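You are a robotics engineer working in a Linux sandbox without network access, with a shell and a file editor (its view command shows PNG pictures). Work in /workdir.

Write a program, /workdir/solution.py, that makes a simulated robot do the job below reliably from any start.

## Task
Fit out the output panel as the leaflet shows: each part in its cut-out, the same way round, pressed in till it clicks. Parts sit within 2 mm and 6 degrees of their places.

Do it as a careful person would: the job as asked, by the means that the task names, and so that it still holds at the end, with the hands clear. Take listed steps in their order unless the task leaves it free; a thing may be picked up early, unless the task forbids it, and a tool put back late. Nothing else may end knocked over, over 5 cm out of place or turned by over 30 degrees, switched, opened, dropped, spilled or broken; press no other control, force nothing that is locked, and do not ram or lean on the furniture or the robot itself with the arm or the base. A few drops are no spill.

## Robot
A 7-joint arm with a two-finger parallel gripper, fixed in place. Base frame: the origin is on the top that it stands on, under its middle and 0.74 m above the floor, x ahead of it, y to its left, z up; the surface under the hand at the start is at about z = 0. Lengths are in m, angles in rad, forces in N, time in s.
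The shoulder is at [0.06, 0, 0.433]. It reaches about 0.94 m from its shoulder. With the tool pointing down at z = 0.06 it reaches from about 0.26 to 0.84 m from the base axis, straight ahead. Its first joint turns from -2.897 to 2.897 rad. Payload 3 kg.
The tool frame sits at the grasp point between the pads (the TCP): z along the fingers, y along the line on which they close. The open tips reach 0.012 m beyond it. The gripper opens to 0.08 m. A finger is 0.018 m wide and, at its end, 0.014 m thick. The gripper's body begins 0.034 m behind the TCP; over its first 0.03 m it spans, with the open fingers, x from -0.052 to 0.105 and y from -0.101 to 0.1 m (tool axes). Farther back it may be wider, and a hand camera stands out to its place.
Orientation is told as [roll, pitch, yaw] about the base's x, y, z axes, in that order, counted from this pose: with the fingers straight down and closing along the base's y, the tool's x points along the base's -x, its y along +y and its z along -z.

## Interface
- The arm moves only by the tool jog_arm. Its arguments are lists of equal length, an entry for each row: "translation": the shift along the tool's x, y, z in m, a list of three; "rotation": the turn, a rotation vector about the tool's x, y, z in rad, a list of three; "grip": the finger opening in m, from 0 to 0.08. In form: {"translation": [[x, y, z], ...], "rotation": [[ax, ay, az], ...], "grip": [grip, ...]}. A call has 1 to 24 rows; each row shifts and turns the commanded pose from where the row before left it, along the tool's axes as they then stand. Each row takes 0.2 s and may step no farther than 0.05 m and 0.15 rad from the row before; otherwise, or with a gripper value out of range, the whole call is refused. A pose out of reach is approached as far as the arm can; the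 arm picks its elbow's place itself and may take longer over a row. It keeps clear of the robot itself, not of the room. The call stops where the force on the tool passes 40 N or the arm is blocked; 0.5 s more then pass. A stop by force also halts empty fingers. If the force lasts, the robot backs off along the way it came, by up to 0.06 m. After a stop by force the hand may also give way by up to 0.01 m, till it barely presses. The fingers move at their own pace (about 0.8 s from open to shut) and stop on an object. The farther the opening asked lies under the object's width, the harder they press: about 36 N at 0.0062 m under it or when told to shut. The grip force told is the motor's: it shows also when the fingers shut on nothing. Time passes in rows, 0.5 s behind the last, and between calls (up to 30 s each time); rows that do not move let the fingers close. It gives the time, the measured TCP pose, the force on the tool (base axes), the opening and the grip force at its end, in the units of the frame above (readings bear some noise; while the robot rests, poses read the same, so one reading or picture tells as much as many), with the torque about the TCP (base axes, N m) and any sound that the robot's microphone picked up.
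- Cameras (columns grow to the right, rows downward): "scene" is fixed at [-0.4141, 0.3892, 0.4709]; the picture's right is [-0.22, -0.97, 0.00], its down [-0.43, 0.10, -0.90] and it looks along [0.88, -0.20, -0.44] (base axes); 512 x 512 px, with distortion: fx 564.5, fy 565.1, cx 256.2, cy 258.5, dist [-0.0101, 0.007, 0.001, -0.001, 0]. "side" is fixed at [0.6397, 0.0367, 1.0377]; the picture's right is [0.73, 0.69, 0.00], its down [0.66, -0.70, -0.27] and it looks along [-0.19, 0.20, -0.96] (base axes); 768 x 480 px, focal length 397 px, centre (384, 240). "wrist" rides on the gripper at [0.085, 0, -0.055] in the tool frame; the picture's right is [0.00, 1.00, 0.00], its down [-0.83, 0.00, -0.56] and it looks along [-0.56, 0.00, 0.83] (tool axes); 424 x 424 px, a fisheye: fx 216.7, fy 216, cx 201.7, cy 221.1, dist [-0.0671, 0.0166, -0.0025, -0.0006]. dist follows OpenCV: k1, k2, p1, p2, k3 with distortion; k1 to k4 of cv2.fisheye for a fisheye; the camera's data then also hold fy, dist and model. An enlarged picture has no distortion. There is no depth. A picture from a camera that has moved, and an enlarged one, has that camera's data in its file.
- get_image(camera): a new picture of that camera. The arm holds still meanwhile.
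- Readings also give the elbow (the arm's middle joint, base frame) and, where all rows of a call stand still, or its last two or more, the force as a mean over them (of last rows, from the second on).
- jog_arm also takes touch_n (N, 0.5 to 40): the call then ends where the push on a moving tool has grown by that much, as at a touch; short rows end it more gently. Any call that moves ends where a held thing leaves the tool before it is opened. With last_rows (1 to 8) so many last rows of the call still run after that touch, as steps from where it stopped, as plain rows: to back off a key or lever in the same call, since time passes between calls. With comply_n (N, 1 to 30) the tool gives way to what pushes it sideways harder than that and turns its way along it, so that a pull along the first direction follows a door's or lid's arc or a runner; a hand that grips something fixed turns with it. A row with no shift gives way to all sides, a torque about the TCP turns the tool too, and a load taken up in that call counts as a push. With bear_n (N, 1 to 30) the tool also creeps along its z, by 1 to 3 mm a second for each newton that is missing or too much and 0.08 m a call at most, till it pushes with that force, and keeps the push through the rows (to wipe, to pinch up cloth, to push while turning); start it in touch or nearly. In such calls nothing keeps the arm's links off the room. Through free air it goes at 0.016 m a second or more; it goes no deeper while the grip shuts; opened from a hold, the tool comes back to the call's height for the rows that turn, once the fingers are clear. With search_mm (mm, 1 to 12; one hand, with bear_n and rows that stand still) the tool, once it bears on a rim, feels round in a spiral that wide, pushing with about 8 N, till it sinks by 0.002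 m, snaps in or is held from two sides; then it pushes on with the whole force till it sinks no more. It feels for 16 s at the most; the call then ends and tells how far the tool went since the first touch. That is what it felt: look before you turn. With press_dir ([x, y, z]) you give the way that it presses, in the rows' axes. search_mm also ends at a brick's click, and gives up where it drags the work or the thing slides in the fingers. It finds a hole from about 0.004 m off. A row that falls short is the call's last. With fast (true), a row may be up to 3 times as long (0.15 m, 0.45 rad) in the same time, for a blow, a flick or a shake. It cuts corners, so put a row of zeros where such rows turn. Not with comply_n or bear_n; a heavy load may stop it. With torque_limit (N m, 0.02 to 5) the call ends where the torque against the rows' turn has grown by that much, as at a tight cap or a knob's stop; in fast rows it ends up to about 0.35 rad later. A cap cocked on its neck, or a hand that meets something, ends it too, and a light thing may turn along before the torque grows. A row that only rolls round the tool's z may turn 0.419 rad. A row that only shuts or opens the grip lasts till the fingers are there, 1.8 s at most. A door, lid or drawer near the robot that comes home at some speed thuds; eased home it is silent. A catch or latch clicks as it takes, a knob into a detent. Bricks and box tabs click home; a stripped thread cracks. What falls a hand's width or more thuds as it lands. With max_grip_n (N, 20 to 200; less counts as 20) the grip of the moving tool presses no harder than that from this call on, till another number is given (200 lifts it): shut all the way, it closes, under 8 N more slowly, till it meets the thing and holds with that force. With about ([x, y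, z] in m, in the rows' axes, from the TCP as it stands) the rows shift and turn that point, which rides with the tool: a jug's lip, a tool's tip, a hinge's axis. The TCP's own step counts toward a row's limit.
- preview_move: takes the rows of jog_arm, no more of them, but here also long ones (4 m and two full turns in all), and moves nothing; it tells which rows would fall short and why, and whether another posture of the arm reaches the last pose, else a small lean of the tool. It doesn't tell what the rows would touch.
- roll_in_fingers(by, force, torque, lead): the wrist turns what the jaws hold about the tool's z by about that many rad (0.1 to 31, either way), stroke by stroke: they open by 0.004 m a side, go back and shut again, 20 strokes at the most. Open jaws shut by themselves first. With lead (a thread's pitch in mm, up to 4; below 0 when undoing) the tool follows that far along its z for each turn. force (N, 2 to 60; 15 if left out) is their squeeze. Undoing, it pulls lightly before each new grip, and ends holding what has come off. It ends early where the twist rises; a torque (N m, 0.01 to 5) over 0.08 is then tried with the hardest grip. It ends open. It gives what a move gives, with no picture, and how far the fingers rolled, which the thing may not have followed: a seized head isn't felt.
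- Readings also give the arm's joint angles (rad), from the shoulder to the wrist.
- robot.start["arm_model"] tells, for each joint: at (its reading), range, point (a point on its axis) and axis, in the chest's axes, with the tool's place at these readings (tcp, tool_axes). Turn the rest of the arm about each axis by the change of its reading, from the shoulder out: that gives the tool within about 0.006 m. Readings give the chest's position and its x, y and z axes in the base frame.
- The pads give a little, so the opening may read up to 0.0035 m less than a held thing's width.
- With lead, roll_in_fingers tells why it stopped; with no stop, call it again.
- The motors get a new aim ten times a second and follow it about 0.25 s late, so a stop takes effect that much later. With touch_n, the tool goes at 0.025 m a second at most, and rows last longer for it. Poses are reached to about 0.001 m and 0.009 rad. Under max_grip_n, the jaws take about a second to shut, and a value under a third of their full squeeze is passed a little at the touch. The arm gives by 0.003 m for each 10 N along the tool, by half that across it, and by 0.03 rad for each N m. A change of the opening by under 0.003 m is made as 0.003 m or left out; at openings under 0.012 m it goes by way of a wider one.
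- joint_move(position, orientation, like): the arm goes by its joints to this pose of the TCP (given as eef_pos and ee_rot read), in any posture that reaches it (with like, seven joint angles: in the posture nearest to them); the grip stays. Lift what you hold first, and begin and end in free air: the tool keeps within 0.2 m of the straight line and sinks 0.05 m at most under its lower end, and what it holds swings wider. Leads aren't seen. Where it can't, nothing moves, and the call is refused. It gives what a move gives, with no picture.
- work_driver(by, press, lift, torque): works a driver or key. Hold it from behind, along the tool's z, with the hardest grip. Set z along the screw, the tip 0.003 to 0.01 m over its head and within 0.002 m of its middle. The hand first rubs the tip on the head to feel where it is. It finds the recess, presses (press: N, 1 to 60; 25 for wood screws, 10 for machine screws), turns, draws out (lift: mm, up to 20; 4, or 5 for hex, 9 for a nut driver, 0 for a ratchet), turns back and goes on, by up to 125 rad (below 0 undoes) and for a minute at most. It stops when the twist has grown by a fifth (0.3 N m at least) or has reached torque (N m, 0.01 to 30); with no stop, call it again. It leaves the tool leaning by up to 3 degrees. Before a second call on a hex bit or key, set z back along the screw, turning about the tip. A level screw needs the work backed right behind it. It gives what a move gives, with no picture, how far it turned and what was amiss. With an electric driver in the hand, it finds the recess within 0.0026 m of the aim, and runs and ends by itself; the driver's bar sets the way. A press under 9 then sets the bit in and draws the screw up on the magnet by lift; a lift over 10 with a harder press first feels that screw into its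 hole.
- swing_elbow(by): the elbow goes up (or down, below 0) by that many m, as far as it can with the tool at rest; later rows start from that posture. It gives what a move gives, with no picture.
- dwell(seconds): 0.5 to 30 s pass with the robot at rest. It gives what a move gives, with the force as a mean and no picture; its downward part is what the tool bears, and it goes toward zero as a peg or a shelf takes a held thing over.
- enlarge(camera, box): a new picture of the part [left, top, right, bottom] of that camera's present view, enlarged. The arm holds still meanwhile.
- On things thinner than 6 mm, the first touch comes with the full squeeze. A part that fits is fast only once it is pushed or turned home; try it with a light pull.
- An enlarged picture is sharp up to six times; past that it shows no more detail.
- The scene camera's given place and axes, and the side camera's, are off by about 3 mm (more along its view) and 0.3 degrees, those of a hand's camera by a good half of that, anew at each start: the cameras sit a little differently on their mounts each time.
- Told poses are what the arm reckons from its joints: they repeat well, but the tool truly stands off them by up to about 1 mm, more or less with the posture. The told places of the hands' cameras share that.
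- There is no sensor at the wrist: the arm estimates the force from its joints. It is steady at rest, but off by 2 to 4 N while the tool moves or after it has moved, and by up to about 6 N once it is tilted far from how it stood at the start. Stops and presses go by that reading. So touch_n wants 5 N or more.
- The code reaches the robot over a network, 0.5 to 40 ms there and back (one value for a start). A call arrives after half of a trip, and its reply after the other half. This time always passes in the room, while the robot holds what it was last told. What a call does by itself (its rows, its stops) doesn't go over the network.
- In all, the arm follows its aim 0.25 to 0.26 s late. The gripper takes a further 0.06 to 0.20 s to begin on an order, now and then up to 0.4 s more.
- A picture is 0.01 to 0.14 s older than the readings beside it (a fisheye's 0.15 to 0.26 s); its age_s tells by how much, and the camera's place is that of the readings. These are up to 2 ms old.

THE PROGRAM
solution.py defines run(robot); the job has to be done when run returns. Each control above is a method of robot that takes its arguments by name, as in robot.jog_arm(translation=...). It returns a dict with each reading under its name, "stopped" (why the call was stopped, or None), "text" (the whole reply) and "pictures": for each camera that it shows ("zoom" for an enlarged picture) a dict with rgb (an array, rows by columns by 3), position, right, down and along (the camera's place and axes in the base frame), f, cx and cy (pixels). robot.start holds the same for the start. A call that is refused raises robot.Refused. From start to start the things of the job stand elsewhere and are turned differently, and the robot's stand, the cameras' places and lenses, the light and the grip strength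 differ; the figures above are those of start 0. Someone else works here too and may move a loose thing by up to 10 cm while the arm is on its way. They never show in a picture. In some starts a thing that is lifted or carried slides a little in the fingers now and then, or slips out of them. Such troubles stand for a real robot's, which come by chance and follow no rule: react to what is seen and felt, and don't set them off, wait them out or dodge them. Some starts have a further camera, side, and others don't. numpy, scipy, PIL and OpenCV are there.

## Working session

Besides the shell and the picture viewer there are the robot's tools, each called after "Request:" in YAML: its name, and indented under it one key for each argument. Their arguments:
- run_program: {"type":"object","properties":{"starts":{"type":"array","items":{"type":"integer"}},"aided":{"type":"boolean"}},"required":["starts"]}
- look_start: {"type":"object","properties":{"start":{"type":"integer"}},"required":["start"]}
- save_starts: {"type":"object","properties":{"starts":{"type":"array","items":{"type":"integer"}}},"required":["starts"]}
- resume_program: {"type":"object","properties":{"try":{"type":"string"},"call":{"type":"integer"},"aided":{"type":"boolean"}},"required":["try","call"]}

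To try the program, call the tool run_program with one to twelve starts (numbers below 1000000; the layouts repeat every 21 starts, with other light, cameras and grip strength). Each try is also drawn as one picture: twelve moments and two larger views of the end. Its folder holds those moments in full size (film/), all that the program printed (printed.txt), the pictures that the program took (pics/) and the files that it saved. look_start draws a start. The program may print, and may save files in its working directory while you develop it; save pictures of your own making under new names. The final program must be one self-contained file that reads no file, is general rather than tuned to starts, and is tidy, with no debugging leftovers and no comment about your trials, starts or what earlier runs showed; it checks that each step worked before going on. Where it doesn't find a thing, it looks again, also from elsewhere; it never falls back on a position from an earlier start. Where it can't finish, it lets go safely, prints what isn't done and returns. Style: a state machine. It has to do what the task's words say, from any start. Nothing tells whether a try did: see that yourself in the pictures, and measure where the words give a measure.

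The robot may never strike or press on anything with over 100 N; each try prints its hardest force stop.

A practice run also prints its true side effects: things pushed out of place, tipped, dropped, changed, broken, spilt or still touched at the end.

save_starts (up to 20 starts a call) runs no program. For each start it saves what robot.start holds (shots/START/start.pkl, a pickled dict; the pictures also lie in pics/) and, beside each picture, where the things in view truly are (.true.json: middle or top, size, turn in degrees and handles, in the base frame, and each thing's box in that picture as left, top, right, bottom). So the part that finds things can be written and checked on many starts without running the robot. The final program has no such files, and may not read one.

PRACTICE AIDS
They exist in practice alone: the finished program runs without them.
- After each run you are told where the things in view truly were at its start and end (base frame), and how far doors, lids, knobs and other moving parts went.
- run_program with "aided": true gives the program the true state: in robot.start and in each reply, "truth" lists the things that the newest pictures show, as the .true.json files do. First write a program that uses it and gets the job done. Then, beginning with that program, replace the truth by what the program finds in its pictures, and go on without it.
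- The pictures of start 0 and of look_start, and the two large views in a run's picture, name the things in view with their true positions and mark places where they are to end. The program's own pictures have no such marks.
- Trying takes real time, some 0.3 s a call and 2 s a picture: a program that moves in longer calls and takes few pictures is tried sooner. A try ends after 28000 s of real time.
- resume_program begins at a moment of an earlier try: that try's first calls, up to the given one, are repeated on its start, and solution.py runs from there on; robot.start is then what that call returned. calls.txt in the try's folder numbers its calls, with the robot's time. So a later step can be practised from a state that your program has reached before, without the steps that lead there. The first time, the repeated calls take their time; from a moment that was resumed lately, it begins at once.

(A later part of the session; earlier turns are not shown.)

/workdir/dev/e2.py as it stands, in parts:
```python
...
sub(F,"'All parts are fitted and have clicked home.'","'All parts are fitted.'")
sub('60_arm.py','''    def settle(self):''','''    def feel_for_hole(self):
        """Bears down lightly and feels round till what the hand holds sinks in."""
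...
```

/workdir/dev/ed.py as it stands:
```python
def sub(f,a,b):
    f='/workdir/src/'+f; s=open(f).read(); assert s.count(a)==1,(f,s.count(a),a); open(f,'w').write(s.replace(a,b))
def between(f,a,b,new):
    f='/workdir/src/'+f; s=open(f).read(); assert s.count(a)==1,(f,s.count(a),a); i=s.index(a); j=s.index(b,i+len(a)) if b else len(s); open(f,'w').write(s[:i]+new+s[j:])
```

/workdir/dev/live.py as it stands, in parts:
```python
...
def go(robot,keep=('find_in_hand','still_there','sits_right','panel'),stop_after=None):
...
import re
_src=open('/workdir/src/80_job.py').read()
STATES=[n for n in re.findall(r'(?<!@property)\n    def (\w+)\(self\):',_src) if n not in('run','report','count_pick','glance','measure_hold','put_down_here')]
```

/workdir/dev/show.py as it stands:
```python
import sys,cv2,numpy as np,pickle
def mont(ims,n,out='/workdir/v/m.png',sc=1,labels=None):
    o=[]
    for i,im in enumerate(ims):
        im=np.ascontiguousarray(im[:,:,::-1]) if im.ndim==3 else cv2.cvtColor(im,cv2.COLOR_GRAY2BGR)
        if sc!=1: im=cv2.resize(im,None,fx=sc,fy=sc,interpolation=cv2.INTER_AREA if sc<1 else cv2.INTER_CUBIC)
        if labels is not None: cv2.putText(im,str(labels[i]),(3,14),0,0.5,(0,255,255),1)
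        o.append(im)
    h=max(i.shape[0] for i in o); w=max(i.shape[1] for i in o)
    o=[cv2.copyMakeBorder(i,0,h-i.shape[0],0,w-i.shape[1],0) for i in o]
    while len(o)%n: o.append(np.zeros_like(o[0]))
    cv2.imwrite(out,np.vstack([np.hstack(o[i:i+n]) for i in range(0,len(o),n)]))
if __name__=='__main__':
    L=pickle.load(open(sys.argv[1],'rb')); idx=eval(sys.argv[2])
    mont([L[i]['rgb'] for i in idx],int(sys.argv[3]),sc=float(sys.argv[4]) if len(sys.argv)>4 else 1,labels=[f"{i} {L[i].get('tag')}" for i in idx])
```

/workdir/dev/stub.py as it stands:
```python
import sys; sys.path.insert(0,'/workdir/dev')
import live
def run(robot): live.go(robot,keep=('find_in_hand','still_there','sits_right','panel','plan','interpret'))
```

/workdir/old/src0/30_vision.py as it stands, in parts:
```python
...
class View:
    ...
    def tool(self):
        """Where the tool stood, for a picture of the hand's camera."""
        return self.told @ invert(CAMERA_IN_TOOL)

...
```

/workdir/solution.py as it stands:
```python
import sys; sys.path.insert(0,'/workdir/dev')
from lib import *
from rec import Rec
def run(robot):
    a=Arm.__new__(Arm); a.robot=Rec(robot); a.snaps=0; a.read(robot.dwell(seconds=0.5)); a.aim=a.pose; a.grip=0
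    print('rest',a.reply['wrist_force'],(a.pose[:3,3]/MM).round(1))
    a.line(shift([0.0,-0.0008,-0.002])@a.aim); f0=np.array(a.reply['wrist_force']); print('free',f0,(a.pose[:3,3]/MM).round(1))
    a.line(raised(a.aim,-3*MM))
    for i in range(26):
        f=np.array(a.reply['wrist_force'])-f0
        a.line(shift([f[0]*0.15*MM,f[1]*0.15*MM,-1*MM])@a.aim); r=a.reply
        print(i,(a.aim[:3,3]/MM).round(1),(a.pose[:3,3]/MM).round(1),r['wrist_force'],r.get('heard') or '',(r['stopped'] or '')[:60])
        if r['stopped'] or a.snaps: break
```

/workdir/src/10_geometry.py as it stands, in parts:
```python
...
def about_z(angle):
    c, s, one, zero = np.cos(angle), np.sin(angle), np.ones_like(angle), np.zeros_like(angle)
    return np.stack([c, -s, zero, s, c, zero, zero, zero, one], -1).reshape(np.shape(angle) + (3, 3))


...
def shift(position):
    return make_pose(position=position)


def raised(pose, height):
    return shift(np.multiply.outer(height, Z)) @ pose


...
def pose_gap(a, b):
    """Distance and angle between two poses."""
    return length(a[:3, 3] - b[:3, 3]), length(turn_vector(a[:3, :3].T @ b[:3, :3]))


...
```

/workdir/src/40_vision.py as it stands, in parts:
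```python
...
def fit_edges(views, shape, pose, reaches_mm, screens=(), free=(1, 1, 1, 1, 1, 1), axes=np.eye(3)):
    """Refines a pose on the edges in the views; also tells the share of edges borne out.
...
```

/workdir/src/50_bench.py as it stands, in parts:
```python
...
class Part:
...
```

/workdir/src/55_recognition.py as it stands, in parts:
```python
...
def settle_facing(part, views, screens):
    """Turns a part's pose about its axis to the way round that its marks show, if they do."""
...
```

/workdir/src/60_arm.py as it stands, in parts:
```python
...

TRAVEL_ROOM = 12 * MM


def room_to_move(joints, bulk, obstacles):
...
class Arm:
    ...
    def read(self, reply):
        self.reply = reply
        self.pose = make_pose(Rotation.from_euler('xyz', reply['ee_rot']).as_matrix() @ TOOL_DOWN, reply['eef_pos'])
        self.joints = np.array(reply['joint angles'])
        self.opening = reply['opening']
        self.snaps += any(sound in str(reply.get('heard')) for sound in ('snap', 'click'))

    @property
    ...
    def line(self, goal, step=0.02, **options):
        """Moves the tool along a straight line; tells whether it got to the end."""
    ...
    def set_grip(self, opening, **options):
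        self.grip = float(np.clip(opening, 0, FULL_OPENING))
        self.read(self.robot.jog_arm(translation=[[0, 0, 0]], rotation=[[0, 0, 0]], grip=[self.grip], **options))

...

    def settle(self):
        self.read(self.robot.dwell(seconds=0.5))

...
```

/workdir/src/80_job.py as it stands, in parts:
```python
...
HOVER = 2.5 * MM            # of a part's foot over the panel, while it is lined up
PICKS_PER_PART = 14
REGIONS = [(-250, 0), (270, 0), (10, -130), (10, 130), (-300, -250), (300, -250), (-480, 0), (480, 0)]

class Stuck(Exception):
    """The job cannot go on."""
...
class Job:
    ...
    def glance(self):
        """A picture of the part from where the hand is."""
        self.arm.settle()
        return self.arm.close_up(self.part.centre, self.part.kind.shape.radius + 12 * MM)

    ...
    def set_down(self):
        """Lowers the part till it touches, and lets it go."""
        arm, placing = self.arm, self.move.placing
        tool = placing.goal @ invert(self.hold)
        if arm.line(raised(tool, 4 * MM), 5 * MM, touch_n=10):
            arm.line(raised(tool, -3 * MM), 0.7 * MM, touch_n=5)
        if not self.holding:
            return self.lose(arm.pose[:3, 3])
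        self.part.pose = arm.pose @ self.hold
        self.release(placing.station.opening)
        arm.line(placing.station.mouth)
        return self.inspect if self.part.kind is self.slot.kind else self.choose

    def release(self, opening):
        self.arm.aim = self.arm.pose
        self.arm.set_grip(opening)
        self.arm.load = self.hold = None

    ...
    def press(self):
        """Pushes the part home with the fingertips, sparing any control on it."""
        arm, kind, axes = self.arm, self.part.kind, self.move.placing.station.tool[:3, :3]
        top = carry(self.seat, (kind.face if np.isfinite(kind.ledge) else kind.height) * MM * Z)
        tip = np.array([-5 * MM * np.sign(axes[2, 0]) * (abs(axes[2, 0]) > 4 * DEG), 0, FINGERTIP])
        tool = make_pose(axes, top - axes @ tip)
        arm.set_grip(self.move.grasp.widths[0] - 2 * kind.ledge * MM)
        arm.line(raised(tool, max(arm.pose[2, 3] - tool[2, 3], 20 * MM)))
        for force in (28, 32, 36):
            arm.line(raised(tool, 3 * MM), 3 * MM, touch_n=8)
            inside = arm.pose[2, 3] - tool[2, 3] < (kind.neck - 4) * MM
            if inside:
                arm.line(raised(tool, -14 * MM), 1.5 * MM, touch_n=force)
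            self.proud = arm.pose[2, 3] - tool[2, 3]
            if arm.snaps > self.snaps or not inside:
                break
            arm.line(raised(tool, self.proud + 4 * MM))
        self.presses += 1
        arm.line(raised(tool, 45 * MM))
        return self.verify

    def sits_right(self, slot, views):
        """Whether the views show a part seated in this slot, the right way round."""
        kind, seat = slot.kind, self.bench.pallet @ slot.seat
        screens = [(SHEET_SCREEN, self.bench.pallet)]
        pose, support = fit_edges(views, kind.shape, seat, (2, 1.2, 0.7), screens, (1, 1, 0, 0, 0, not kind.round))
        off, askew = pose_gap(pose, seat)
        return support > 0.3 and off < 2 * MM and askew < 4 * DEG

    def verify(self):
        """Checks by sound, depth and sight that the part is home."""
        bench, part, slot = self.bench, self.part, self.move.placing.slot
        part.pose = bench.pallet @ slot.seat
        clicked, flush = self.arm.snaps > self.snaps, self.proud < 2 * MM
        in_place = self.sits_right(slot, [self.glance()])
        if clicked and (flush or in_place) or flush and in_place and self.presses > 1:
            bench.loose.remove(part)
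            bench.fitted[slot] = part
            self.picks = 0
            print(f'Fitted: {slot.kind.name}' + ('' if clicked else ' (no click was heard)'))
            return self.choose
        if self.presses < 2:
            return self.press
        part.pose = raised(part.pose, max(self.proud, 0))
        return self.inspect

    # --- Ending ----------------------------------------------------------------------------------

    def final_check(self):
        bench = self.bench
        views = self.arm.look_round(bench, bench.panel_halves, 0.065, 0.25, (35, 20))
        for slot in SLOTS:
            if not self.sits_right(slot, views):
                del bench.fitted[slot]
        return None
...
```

```bash
cd /workdir && cat src/50_bench.py src/10_geometry.py; cat dev/ed.py dev/lib.py
```

```text
# ---------------------------------------------------------------------------------------------
# What is known of the bench
# ---------------------------------------------------------------------------------------------

STAND = STAND_BOXES.grown(3 * MM).as_screen()
LEAFLET_ZONE = Boxes.of(((-450, 450), (130, 400), (0, 280)))


@dataclass(eq=False)
class Part:
    kind: Kind
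    pose: np.ndarray
    facing_known: bool = False

    @property
    def centre(self):
        return carry(self.pose, self.kind.shape.middle)

    @property
    def tilt(self):
        return angle_between(self.pose[:3, 2], Z)

    @property
    def boxes(self):
        return self.kind.boxes.at(self.pose)


class Bench:
    """The places of the pallet, the leaflet and the parts, as last seen.

    `white` is the panel's colour in the pictures; `tried` holds the tool poses tried so far.
    """

    def __init__(self, pallet):
        self.pallet = pallet
        self.leaflet = None
        self.white = None
        self.loose = []
        self.fitted = {}
        self.tried = []

    def point(self, x, y, z):
        """A point given in mm on the pallet."""
        return carry(self.pallet, np.array([x, y, z]) * MM)

    @property
    def panel_halves(self):
        return [self.point(x, 0, PANEL_TOP) for x in (-60, 70)]

    def parts(self, without=()):
        return [part for part in (*self.loose, *self.fitted.values()) if part not in without]

    def needed(self, kind):
        """How many parts of a kind are still to be fitted."""
        return sum(slot.kind is kind and slot not in self.fitted for slot in SLOTS)

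    def missing(self, kind):
        """How many of those have not been found."""
        return self.needed(kind) - sum(part.kind is kind for part in self.loose)

    def has_room(self, part):
        """Whether a part could lie where it seems to, clear of the middles of the others."""
        return all(length(part.centre - other.centre) > 12 * MM for other in self.parts())

    def add(self, part, keep=()):
        """Notes a loose part; if there is one too many of its kind, the nearest older one has moved."""
        if not self.missing(part.kind):
            self.loose.remove(min((other for other in self.loose if other.kind is part.kind and other not in keep),
                                  key=lambda other: length(other.centre - part.centre)))
        self.loose.append(part)

    def scenery(self, without=()):
        """Everything that shows in pictures, as shapes with their poses."""
        fixed = [(FIXTURE, self.pallet), (STAND, np.eye(4))]
        if self.leaflet is not None:
            fixed.append((LEAFLET, self.leaflet))
        return fixed + [(part.kind.shape, part.pose) for part in self.parts(without)]

    def obstacles(self, without=()):
        leaflet = LEAFLET_ZONE.at(self.pallet) if self.leaflet is None else LEAFLET_BOXES.at(self.leaflet)
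        return Boxes.join([FIXTURE_BOXES.at(self.pallet), STAND_BOXES, leaflet]
                          + [part.boxes for part in self.parts(without)])

    def staleness(self, tools):
        """For each tool pose, how often much the same has been tried before."""
        tried = np.reshape(self.tried, (-1, 1, 4, 4))
        alike = ((length((tools - tried)[..., :3, 3]) < 8 * MM) & (length((tools - tried)[..., :3, 1]) < 0.3)
                 & (length((tools - tried)[..., :3, 2]) < 0.3))
        return alike.sum(0)

    def in_sight(self, eyes, points):
        """Which points (columns) the fixed things leave in sight of which eyes (rows)."""
        origins, ends = np.repeat(eyes, len(points), 0), np.tile(points, (len(eyes), 1))
        clear = np.ones(len(ends), bool)
        for shape, pose in self.scenery(without=self.parts()):
            back = invert(pose)
            depth = shape.cast(carry(back, origins), unit(ends - origins) @ back[:3, :3].T)[0]
            clear &= depth > length(ends - origins) - 8 * MM
        return clear.reshape(len(eyes), -1)
# ---------------------------------------------------------------------------------------------
# Poses
# ---------------------------------------------------------------------------------------------

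def turn(vector):
    """Rotation matrix (or matrices) of a rotation vector."""
    vector = np.array(vector, float)
    return Rotation.from_rotvec(vector.reshape(-1, 3)).as_matrix().reshape(vector.shape + (3,))


def turn_vector(matrix):
    return Rotation.from_matrix(matrix).as_rotvec()


def about_y(angle):
    c, s, one, zero = np.cos(angle), np.sin(angle), np.ones_like(angle), np.zeros_like(angle)
    return np.stack([c, zero, s, zero, one, zero, -s, zero, c], -1).reshape(np.shape(angle) + (3, 3))


def about_z(angle):
    c, s, one, zero = np.cos(angle), np.sin(angle), np.ones_like(angle), np.zeros_like(angle)
    return np.stack([c, -s, zero, s, c, zero, zero, zero, one], -1).reshape(np.shape(angle) + (3, 3))


def make_pose(rotation=np.eye(3), position=(0, 0, 0)):
    rotation, position = np.asarray(rotation, float), np.asarray(position, float)
    pose = np.zeros(np.broadcast_shapes(rotation.shape[:-2], position.shape[:-1]) + (4, 4))
    pose[..., :3, :3], pose[..., :3, 3], pose[..., 3, 3] = rotation, position, 1
    return pose


def shift(position):
    return make_pose(position=position)


def raised(pose, height):
    return shift(np.multiply.outer(height, Z)) @ pose


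def invert(pose):
    back = np.swapaxes(pose[..., :3, :3], -1, -2)
    return make_pose(back, -(back @ pose[..., :3, 3:])[..., 0])


def carry(pose, points):
    """Points given in the frame of a pose, expressed in the frame that the pose is given in."""
    points = np.asarray(points, float)
    if pose.ndim == 2:
        return points @ pose[:3, :3].T + pose[:3, 3]
    offset = pose[..., :3, 3] if points.ndim == 1 else pose[..., None, :3, 3]
    return points @ np.swapaxes(pose[..., :3, :3], -1, -2) + offset


def nudge(pose, step, pivot):
    """The pose shifted by step[:3] and turned by step[3:] about a point, in the outer frame."""
    rotation = turn(step[..., 3:])
    return make_pose(rotation, pivot + step[..., :3] - (rotation @ pivot[..., None])[..., 0]) @ pose


def length(vector):
    return np.linalg.norm(vector, axis=-1)


def unit(vector):
    vector = np.asarray(vector, float)
    return vector / np.maximum(length(vector), 1e-12)[..., None]


def angle_between(a, b):
    return np.arccos(np.clip(np.sum(unit(a) * unit(b), -1), -1, 1))


def pose_gap(a, b):
    """Distance and angle between two poses."""
    return length(a[:3, 3] - b[:3, 3]), length(turn_vector(a[:3, :3].T @ b[:3, :3]))


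def sphere_points(count):
    index = np.arange(count) + 0.5
    height, azimuth = 1 - 2 * index / count, index * np.pi * (1 + 5 ** 0.5)
    radius = np.sqrt(1 - height ** 2)
    return np.c_[radius * np.cos(azimuth), radius * np.sin(azimuth), height]


def grid(*axes):
    """Every combination of the values on the axes, one to a row."""
    return np.stack(np.meshgrid(*axes, indexing='ij'), -1).reshape(-1, len(axes))
def sub(f,a,b):
    f='/workdir/src/'+f; s=open(f).read(); assert s.count(a)==1,(f,s.count(a),a); open(f,'w').write(s.replace(a,b))
def between(f,a,b,new):
    f='/workdir/src/'+f; s=open(f).read(); assert s.count(a)==1,(f,s.count(a),a); i=s.index(a); j=s.index(b,i+len(a)) if b else len(s); open(f,'w').write(s[:i]+new+s[j:])
import sys,glob,pickle,time,json,os
sys.path.insert(0,'/workdir/dev')
from show import mont
for _f in sorted(glob.glob('/workdir/src/*.py')): exec(compile(open(_f).read(),_f,'exec'))
np.set_printoptions(suppress=True,precision=3,linewidth=170)
def draw(v,items,im=None,gamma=0.7):
    if im is None: im=(255*(v.rgb/255.)**gamma).astype(np.uint8)
    for sh,pose,col in items:
        idx=sh.visible_samples(carry(invert(pose),v.eye)); u=v.project(carry(pose,sh.samples[idx])); u=np.round(u[v.contains(u,1)]).astype(int)
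        im[u[:,1],u[:,0]]=col
        if sh.radius>0.1: im[u[:,1]+1,u[:,0]]=col; im[u[:,1],u[:,0]+1]=col
    return im
def truth(s):
    d={}
    for f in glob.glob(f'/workdir/shots/{s}/pics/*.true.json'):
        for t in json.load(open(f))['things']: d[(t['name'],tuple(t['centre']))]=t
    return list(d.values())
def tpose(t,z=0): return make_pose(about_z(t['yaw']*DEG),[*t['centre'][:2],z])
def cook(x):
    if isinstance(x,tuple) and len(x)==2 and isinstance(x[0],str) and x[0]=='view':
        v=View.__new__(View); v.__dict__.update(x[1]); return v
    if isinstance(x,dict): return {k:cook(v) for k,v in x.items()}
    if isinstance(x,list): return [cook(v) for v in x]
    return x
def data(s): return cook(pickle.load(open(sorted(glob.glob(f'/workdir/runs/*_start{s}/data.pkl'))[-1],'rb')))
def wire(im,v,B,col):
    for P,h in zip(B.poses,B.halves):
        c=np.array([[i,j,k] for i in(-1,1) for j in (-1,1) for k in (-1,1)])*h
        for a in range(8):
            for b in (1,2,4):
                if not a&b:
                    p=carry(P,np.linspace(c[a],c[a|b],12)); p=p[(p-v.eye)@v.pose[:3,2]>0.01]
                    if len(p)>1: cv2.polylines(im,[np.clip(v.project(p)*16,-1e6,1e6).astype(np.int32)],False,col,1,cv2.LINE_AA,4)
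    return im
SETS=[1,2,3,4]+list(range(6,22)); BYNAME={k.name:k for k in KINDS}
def bench_of(D):
    b=Bench(D['pallet']); b.leaflet=D['leaflet']; b.white=panel_colour(D['cal'],b); return b
def evim(e):
    s=e.scores.max(0).reshape(RASTER+2,-1)[1:-1,1:-1]; m=e.scores.argmax(0).reshape(RASTER+2,-1)[1:-1,1:-1]
    col=np.array([[255,0,255],[255,255,255],[255,0,0],[0,90,255],[0,255,0],[255,255,0],[255,140,0]])
    im=np.where(s[...,None]>0,col[m]*s[...,None]+70*(1-s[...,None]),70*(1+s[...,None]))
    return cv2.resize(im.astype(np.uint8),tuple(e.view.size),interpolation=cv2.INTER_NEAREST)
def recs(run):
    f=open(sorted(glob.glob(f'/workdir/runs/*start{run}/rec.pkl'))[-1] if isinstance(run,int) else f'/workdir/runs/{run}/rec.pkl','rb')
    while True:
        try: r=cook(pickle.load(f))
        except Exception: return
        if 'part' in r: r['part']=Part(BYNAME[r['part'][1]],r['part'][2],True)
        B=r['bench']; b=Bench(B['pallet']); b.leaflet=B['leaflet']; b.white=B['white']; b.loose=[Part(BYNAME[k],p,True) for _,k,p in B['loose']]
        b.fitted={SLOTS[i]:Part(SLOTS[i].kind,p) for i,p in B['fitted']}; r['bench']=b
        if 'part' in r: r['part']=min(b.loose,key=lambda p:length(p.centre-r['part'].centre))
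        yield r
def pics(s,a=0,b=9999,opening=0.0):
    d=sorted(glob.glob(f'/workdir/runs/*start{s}'))[-1]; out=[]
    for f in sorted(glob.glob(d+'/pics/*_zoom.json'),key=lambda f:int(os.path.basename(f).split('_')[0])):
        n=int(os.path.basename(f).split('_')[0])
        if a<=n<=b:
            p=json.load(open(f)); p['rgb']=cv2.imread(f[:-4]+'png')[...,::-1].copy(); v=View(p,np.eye(4),opening); v.n=n; out.append(v)
    return out
def first_bench(s):
    for r in recs(s):
        if 'views' in r: v=r['views'][0]; return r['bench'],invert(v.told)@v.pose
```

```bash
cd /workdir/dev && cat > e1.py <<'EOF'
from ed import *
sub('60_arm.py',"""TRAVEL_ROOM = 12 * MM
""","""TRAVEL_ROOM = 12 * MM
PRESS_FORCE, SEATING_FORCE = 30.0, 15.0     # N, the most before a part has snapped in, and after
""")
sub('60_arm.py',"""        self.opening = reply['opening']
        self.snaps +=""","""        self.opening = reply['opening']
        self.force = np.array(reply['wrist_force'])
        self.snaps +=""")
sub('60_arm.py',"""    def settle(self):""",'''    def push_down(self, lowest, wobble):
        """Bears down in small steps till the load is full or the tool is as low as it may go.

        The arm bends aside under load, which would jam a part, so the aim goes with any side force.
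        """
        spot, snaps, depth, aside = self.aim, self.snaps, 1.5 * MM, np.zeros(3)
        self.line(raised(spot, -depth))
        idle = self.force
        for step in range(40):
            load = self.force - idle
            full = min(PRESS_FORCE if self.snaps == snaps else SEATING_FORCE, 37 - idle[2])
            if self.reply['stopped'] or self.pose[2, 3] < lowest or load[2] > full:
                return
            touching = load[2] > 4
            aside += touching * 0.15 * MM * load + 0.3 * (spot - self.pose)[:3, 3]
            aside = np.clip(aside * (1 - Z), -4 * MM, 4 * MM)
            depth += (2 - 0.9 * touching) * MM
            self.line(shift(aside + touching * wobble * about_z(2.4 * step) @ X - depth * Z) @ spot)

    def settle(self):''')
sub('80_job.py',"""        self.arm.aim = self.arm.pose
        self.arm.set_grip(opening)""","""        self.arm.set_grip(opening)""")
sub('80_job.py',"""        self.release(placing.station.opening)
        arm.line(raised(arm.pose, 22 * MM))
        self.presses = 0
""","""        self.proud, self.presses = arm.pose[2, 3] - seated[2, 3], 0
        self.release(placing.station.opening)
        arm.line(raised(arm.aim, 22 * MM))
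""")
between('80_job.py',"""        arm.line(raised(tool, max(arm.pose[2, 3] - tool[2, 3], 20 * MM)))""","""    # --- Ending""",'''        arm.line(raised(tool, max(arm.pose[2, 3] - tool[2, 3], 20 * MM)))
        arm.line(raised(tool, max(self.proud, 0) + 4 * MM), 3 * MM, touch_n=8)
        if arm.pose[2, 3] - tool[2, 3] < kind.neck * MM:
            arm.push_down(tool[2, 3] - 3.5 * MM, wobble=min(self.presses, 2) * 0.6 * MM)
        self.proud, self.presses = arm.pose[2, 3] - tool[2, 3], self.presses + 1
        arm.line(raised(arm.aim, tool[2, 3] - arm.aim[2, 3] + 45 * MM))
        return self.verify

    def sits_right(self, slot, views):
        """Whether the views show a part in this slot, the right way round and not standing proud."""
        kind, seat = slot.kind, self.bench.pallet @ slot.seat
        screens, merits = [(SHEET_SCREEN, self.bench.pallet)], []
        for guess in raised(seat, np.array([0, 4, 8, 12]) * MM):
            pose, support = fit_edges(views, kind.shape, guess, (1.5, 1, 0.7), screens, (1, 1, 0, 0, 0, not kind.round))
            merits.append(support - 0.1 * pose_gap(pose, guess)[0] / MM)
        shown = Part(kind, seat)
        settle_facing(shown, views, screens)
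        return merits[0] > max(0.25, max(merits) - 0.15) and pose_gap(shown.pose, seat)[1] < 45 * DEG

    def verify(self):
        """Checks by sound, depth and sight that the part is home.

        A part that sticks in its cut-out is never pulled out: the panel would come with it.
        """
        bench, part, slot = self.bench, self.part, self.move.placing.slot
        part.pose = bench.pallet @ slot.seat
        clicked, flush = self.arm.snaps > self.snaps, abs(self.proud) < 2 * MM
        in_place = self.sits_right(slot, [self.glance()])
        if sum([clicked, flush, in_place]) >= (2 if self.presses > 1 else 3):
            bench.loose.remove(part)
            bench.fitted[slot] = part
            self.picks = 0
            print(f'Fitted: {slot.kind.name}' + ('' if clicked else ' (no click was heard)'))
            return self.choose
        inside = clicked or in_place or -2 * MM < self.proud < (slot.kind.neck - 6) * MM
        if self.presses < (PRESSES_PER_PART if inside else 2):
            return self.press
        if inside:
            raise Stuck(f'the {slot.kind.name} does not go home')
        part.pose = raised(part.pose, max(self.proud, 0))
        return self.inspect

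''')
sub('80_job.py',"PICKS_PER_PART = 14\n","PICKS_PER_PART, PRESSES_PER_PART = 14, 5\n")
EOF
python e1.py && cd .. && cp dev/stub.py solution.py && cat dev/pr.py; grep -n "def fit_edges" -A60 src/40_vision.py | head -90
```

```text
import re,glob,sys,collections
T=collections.defaultdict(list)
for f in sorted(sum((glob.glob(f'/workdir/runs/{p}*/log.txt') for p in sys.argv[1:]),[])):
    L=open(f).read()
    for m in re.finditer(r'== insert[^\n]*? (\w+)\([^\n]*\n(.*?)== verify',L,re.S):
        out=''
        for c in re.finditer(r"touch_n': (\d+), 'n': (\d+).*?F=(\[.*?\])(.*)\n.*err=\[ *(\S+) +(\S+) +(\S+)",m[2]):
            t=int(c[1]); row=re.search(r'in row (\d+)',c[4]); z=float(c[7])
            if t==12: out+=f'i{z:.0f}{"!" if row else ""}'
            elif t<12 and not out.count('@'): out+=f'@{z+3:.0f}' if row else '@-'
            elif t>12: out+=f' {t}r{row[1] if row else "-"}'+('' if 'snap' in c[4] else f'x{z-14:.0f}')
        T[m[1]].append(f.split('start')[1].split('/')[0]+':'+out)
for k,v in T.items(): print(k,' | '.join(v),'\n')
144:def fit_edges(views, shape, pose, reaches_mm, screens=(), free=(1, 1, 1, 1, 1, 1), axes=np.eye(3)):
145-    """Refines a pose on the edges in the views; also tells the share of edges borne out.
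146-
147-    `free` tells along and about which of the `axes` the pose may change.
148-    """
149-    basis = np.kron(np.eye(2), axes)
150-    stiffness = np.where(free, [1 / (2 * MM) ** 2] * 3 + [1 / 0.1 ** 2] * 3, 1e16)
151-    support = 0.0
152-    for reach in np.array(reaches_mm) * MM:
153-        found = match_views(views, shape, pose, reach, screens)
154-        if not found:
155-            return pose, 0.0
156-        pivot = carry(pose, shape.middle)
157-
158-        def errors(step):
159-            moved = nudge(pose, basis @ step, pivot)
160-            return np.concatenate([m.errors(moved) for m in found])
161-
162-        step = robust_step(errors, np.concatenate([m.weight for m in found]), reach * 0.6, stiffness)
163-        support = edge_support(found, errors(step))
164-        pose = nudge(pose, basis @ step, pivot)
165-    return pose, support
166-
167-
168-def calibrate(views, pallet):
169-    """The pallet's pose and the camera's mount, from pictures of the panel from all sides."""
170-    mount, support = np.eye(4), 0.0
171-    spreads = np.array([9 * MM, 9 * MM, 1 * MM, 0.002, 0.002, 0.1, 2 * MM, 2 * MM, 3.5 * MM, 0.004, 0.004, 0.004])
172-    for reach in np.array([5, 4, 3, 3, 2, 1.4, 1, 0.7, 0.5]) * MM:
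173-        for view in views:
174-            view.pose = view.told @ mount
175-        found = match_views(views, PANEL_EDGES, pallet, reach, ())
176-        if not found:
177-            return pallet, mount, 0.0
178-
179-        def stepped(step):
180-            return nudge(pallet, step[:6], pallet[:3, 3]), mount @ make_pose(turn(step[9:]), step[6:9])
181-
182-        def errors(step):
183-            moved, remounted = stepped(step)
184-            for view in views:
185-                view.pose = view.told @ remounted
186-            return np.concatenate([m.errors(moved) for m in found])
187-
188-        pull = np.r_[0, 0, pallet[2, 3], np.cross(Z, pallet[:3, 2]), mount[:3, 3], turn_vector(mount[:3, :3])]
189-        step = robust_step(errors, 0.02 * np.concatenate([m.weight for m in found]), reach * 0.5,
190-                           1 / spreads ** 2, pull)
191-        support = edge_support(found, errors(step))
192-        pallet, mount = stepped(step)
193-    return pallet, mount, support
194-
195-
196-def find_pallet(view):
197-    """Where the orange trays and the light panel are in a picture, and how well they show."""
198-    cell, count = 5 * MM, 360
199-    axis = (np.arange(count) - count // 2) * cell
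200-    blue, green, red = cv2.split(view.tones(0.7)[..., ::-1])
201-    orange = np.clip((red - blue) / 0.4, 0, 1) * np.clip((green - blue) / 0.15, 0, 1)
202-    light = np.clip((np.minimum(red, blue) - np.median(green)) / 0.3, 0, 1)
203-    layers = []
204-    for image, height, inside in ((orange, 22 * MM, np.isclose(GROUND, 22 * MM)),
```

```bash
cd /workdir/dev && cat > e1.py <<'EOF'
from ed import *
between('80_job.py',"""        in_place = self.sits_right(slot, [self.glance()])""","""            bench.loose.remove(part)""",'''        in_place = self.sits_right(slot, [self.glance()])
        if clicked + flush + in_place >= (2 if self.presses > 1 else 3) or clicked and self.presses > 2:
''')
sub('80_job.py',"inside = clicked or in_place or -2","inside = clicked or in_place or -2")
EOF
python e1.py; cat build.py; python build.py; cd ..; python -c "import solution; print('ok')"; wc -l solution.py
```

```text
import glob
open('/workdir/solution.py','w').write('\n\n'.join(open(f).read().rstrip()+'\n' for f in sorted(glob.glob('/workdir/src/*.py'))))
ok
2203 solution.py
```

Request:
run_program:
  starts: [82]

```text
start 82: the program ran to its end; ended at 1082 s after 978 calls; force stops 0; side effects: none; picture: runs/021_start82/film.png
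truly, at the start (base frame, m): mains outlet middle [0.223, 0.257, 0.028], turned 150.0 degrees; mains outlet middle [0.188, 0.171, 0.028], turned -59.0 degrees; volt meter middle [0.773, 0.258, 0.014], turned -74.0 degrees; charging module middle [0.666, 0.174, 0.023], turned -173.0 degrees; rocker switch middle [0.731, 0.427, 0.017], turned 87.0 degrees; reset breaker middle [0.758, 0.35, 0.01], turned -29.0 degrees; pilot lamp middle [0.565, 0.158, 0.008], turned 82.0 degrees; output panel middle [0.405, 0.29, 0.042], turned 0.0 degrees; panel leaflet middle [0.407, 0.566, 0.133], turned -3.0 degrees; output panel pallet middle [0.405, 0.29, 0.023], turned 0.0 degrees
truly, at the end (base frame, m): mains outlet middle [0.315, 0.288, 0.038], turned 0.0 degrees; mains outlet middle [0.373, 0.288, 0.038], turned 0.0 degrees; volt meter middle [0.441, 0.312, 0.039], turned 0.0 degrees; charging module middle [0.441, 0.264, 0.037], turned 0.0 degrees; rocker switch middle [0.503, 0.309, 0.041], turned 0.0 degrees; reset breaker middle [0.485, 0.262, 0.04], turned 157.0 degrees; pilot lamp middle [0.514, 0.262, 0.041], turned -86.0 degrees; output panel middle [0.405, 0.29, 0.042], turned 0.0 degrees; output panel pallet middle [0.405, 0.29, 0.023], turned 0.0 degrees; panel leaflet middle [0.407, 0.566, 0.133], turned -3.0 degrees
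Fitted: mains outlet
Fitted: mains outlet
Fitted: volt meter
Fitted: charging module
Fitted: rocker switch
Fitted: pilot lamp
Fitted: reset breaker
All parts are fitted.
```

View /workdir/runs/021_start82/film.png

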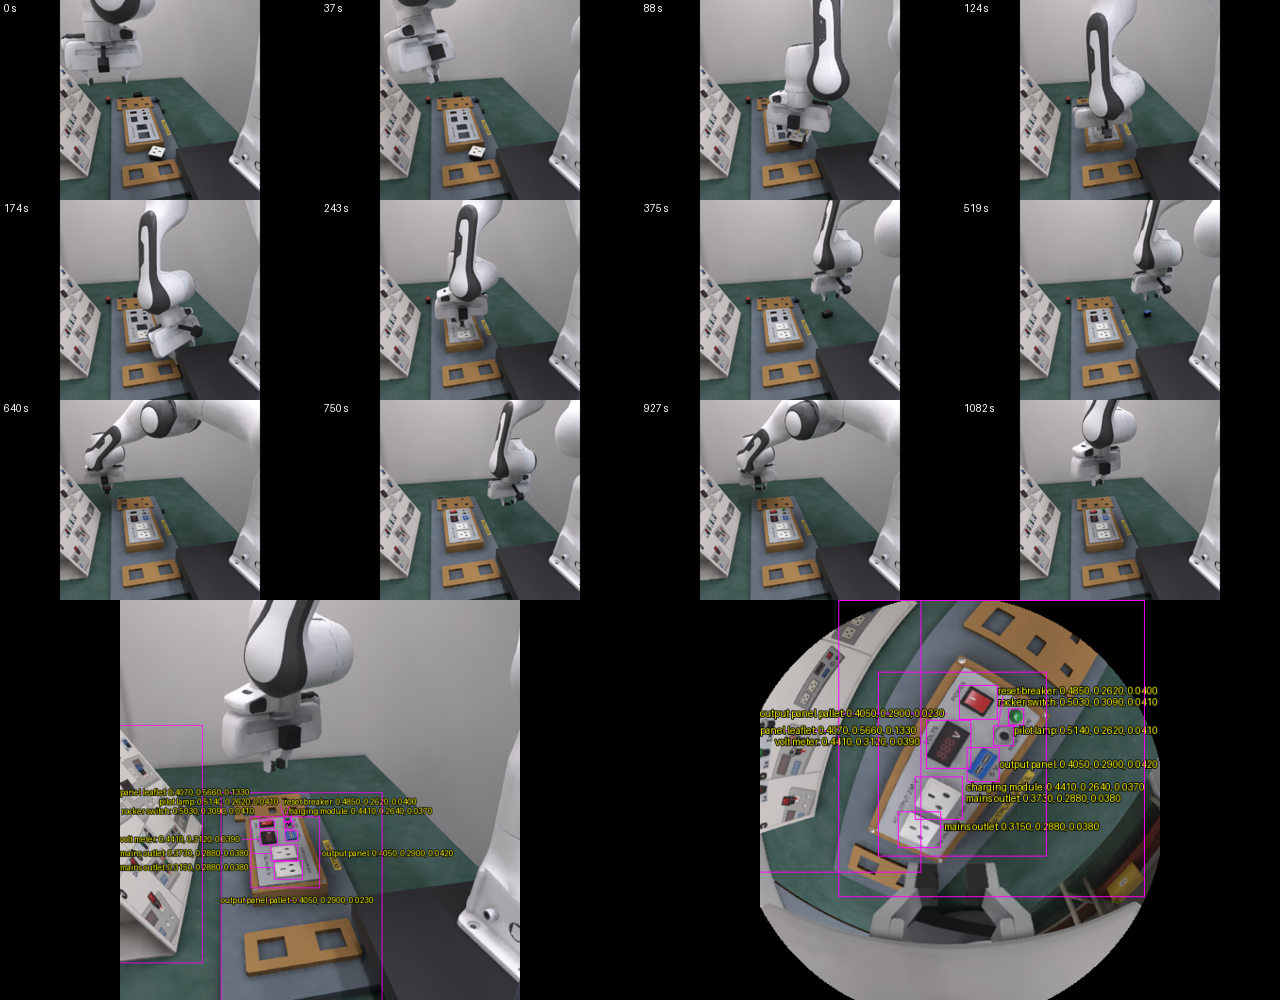

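```bash
cd /workdir && cp solution.py dev/built_021.py && cp dev/stub.py solution.py && ls runs/021_start82 && grep -n "snap" runs/021_start82/calls.txt | cut -c1-200 | head; sed -n 1,3p runs/021_start82/calls.txt | cut -c1-200; df -h /workdir | tail -1
```

```text
calls.txt
film
film.png
pics
printed.txt
solution.py
1 1.1 s jog_arm
2 2.1 s dwell
3 2.1 s get_image
/dev/vda        252G  7.6G   74G  10% /
```

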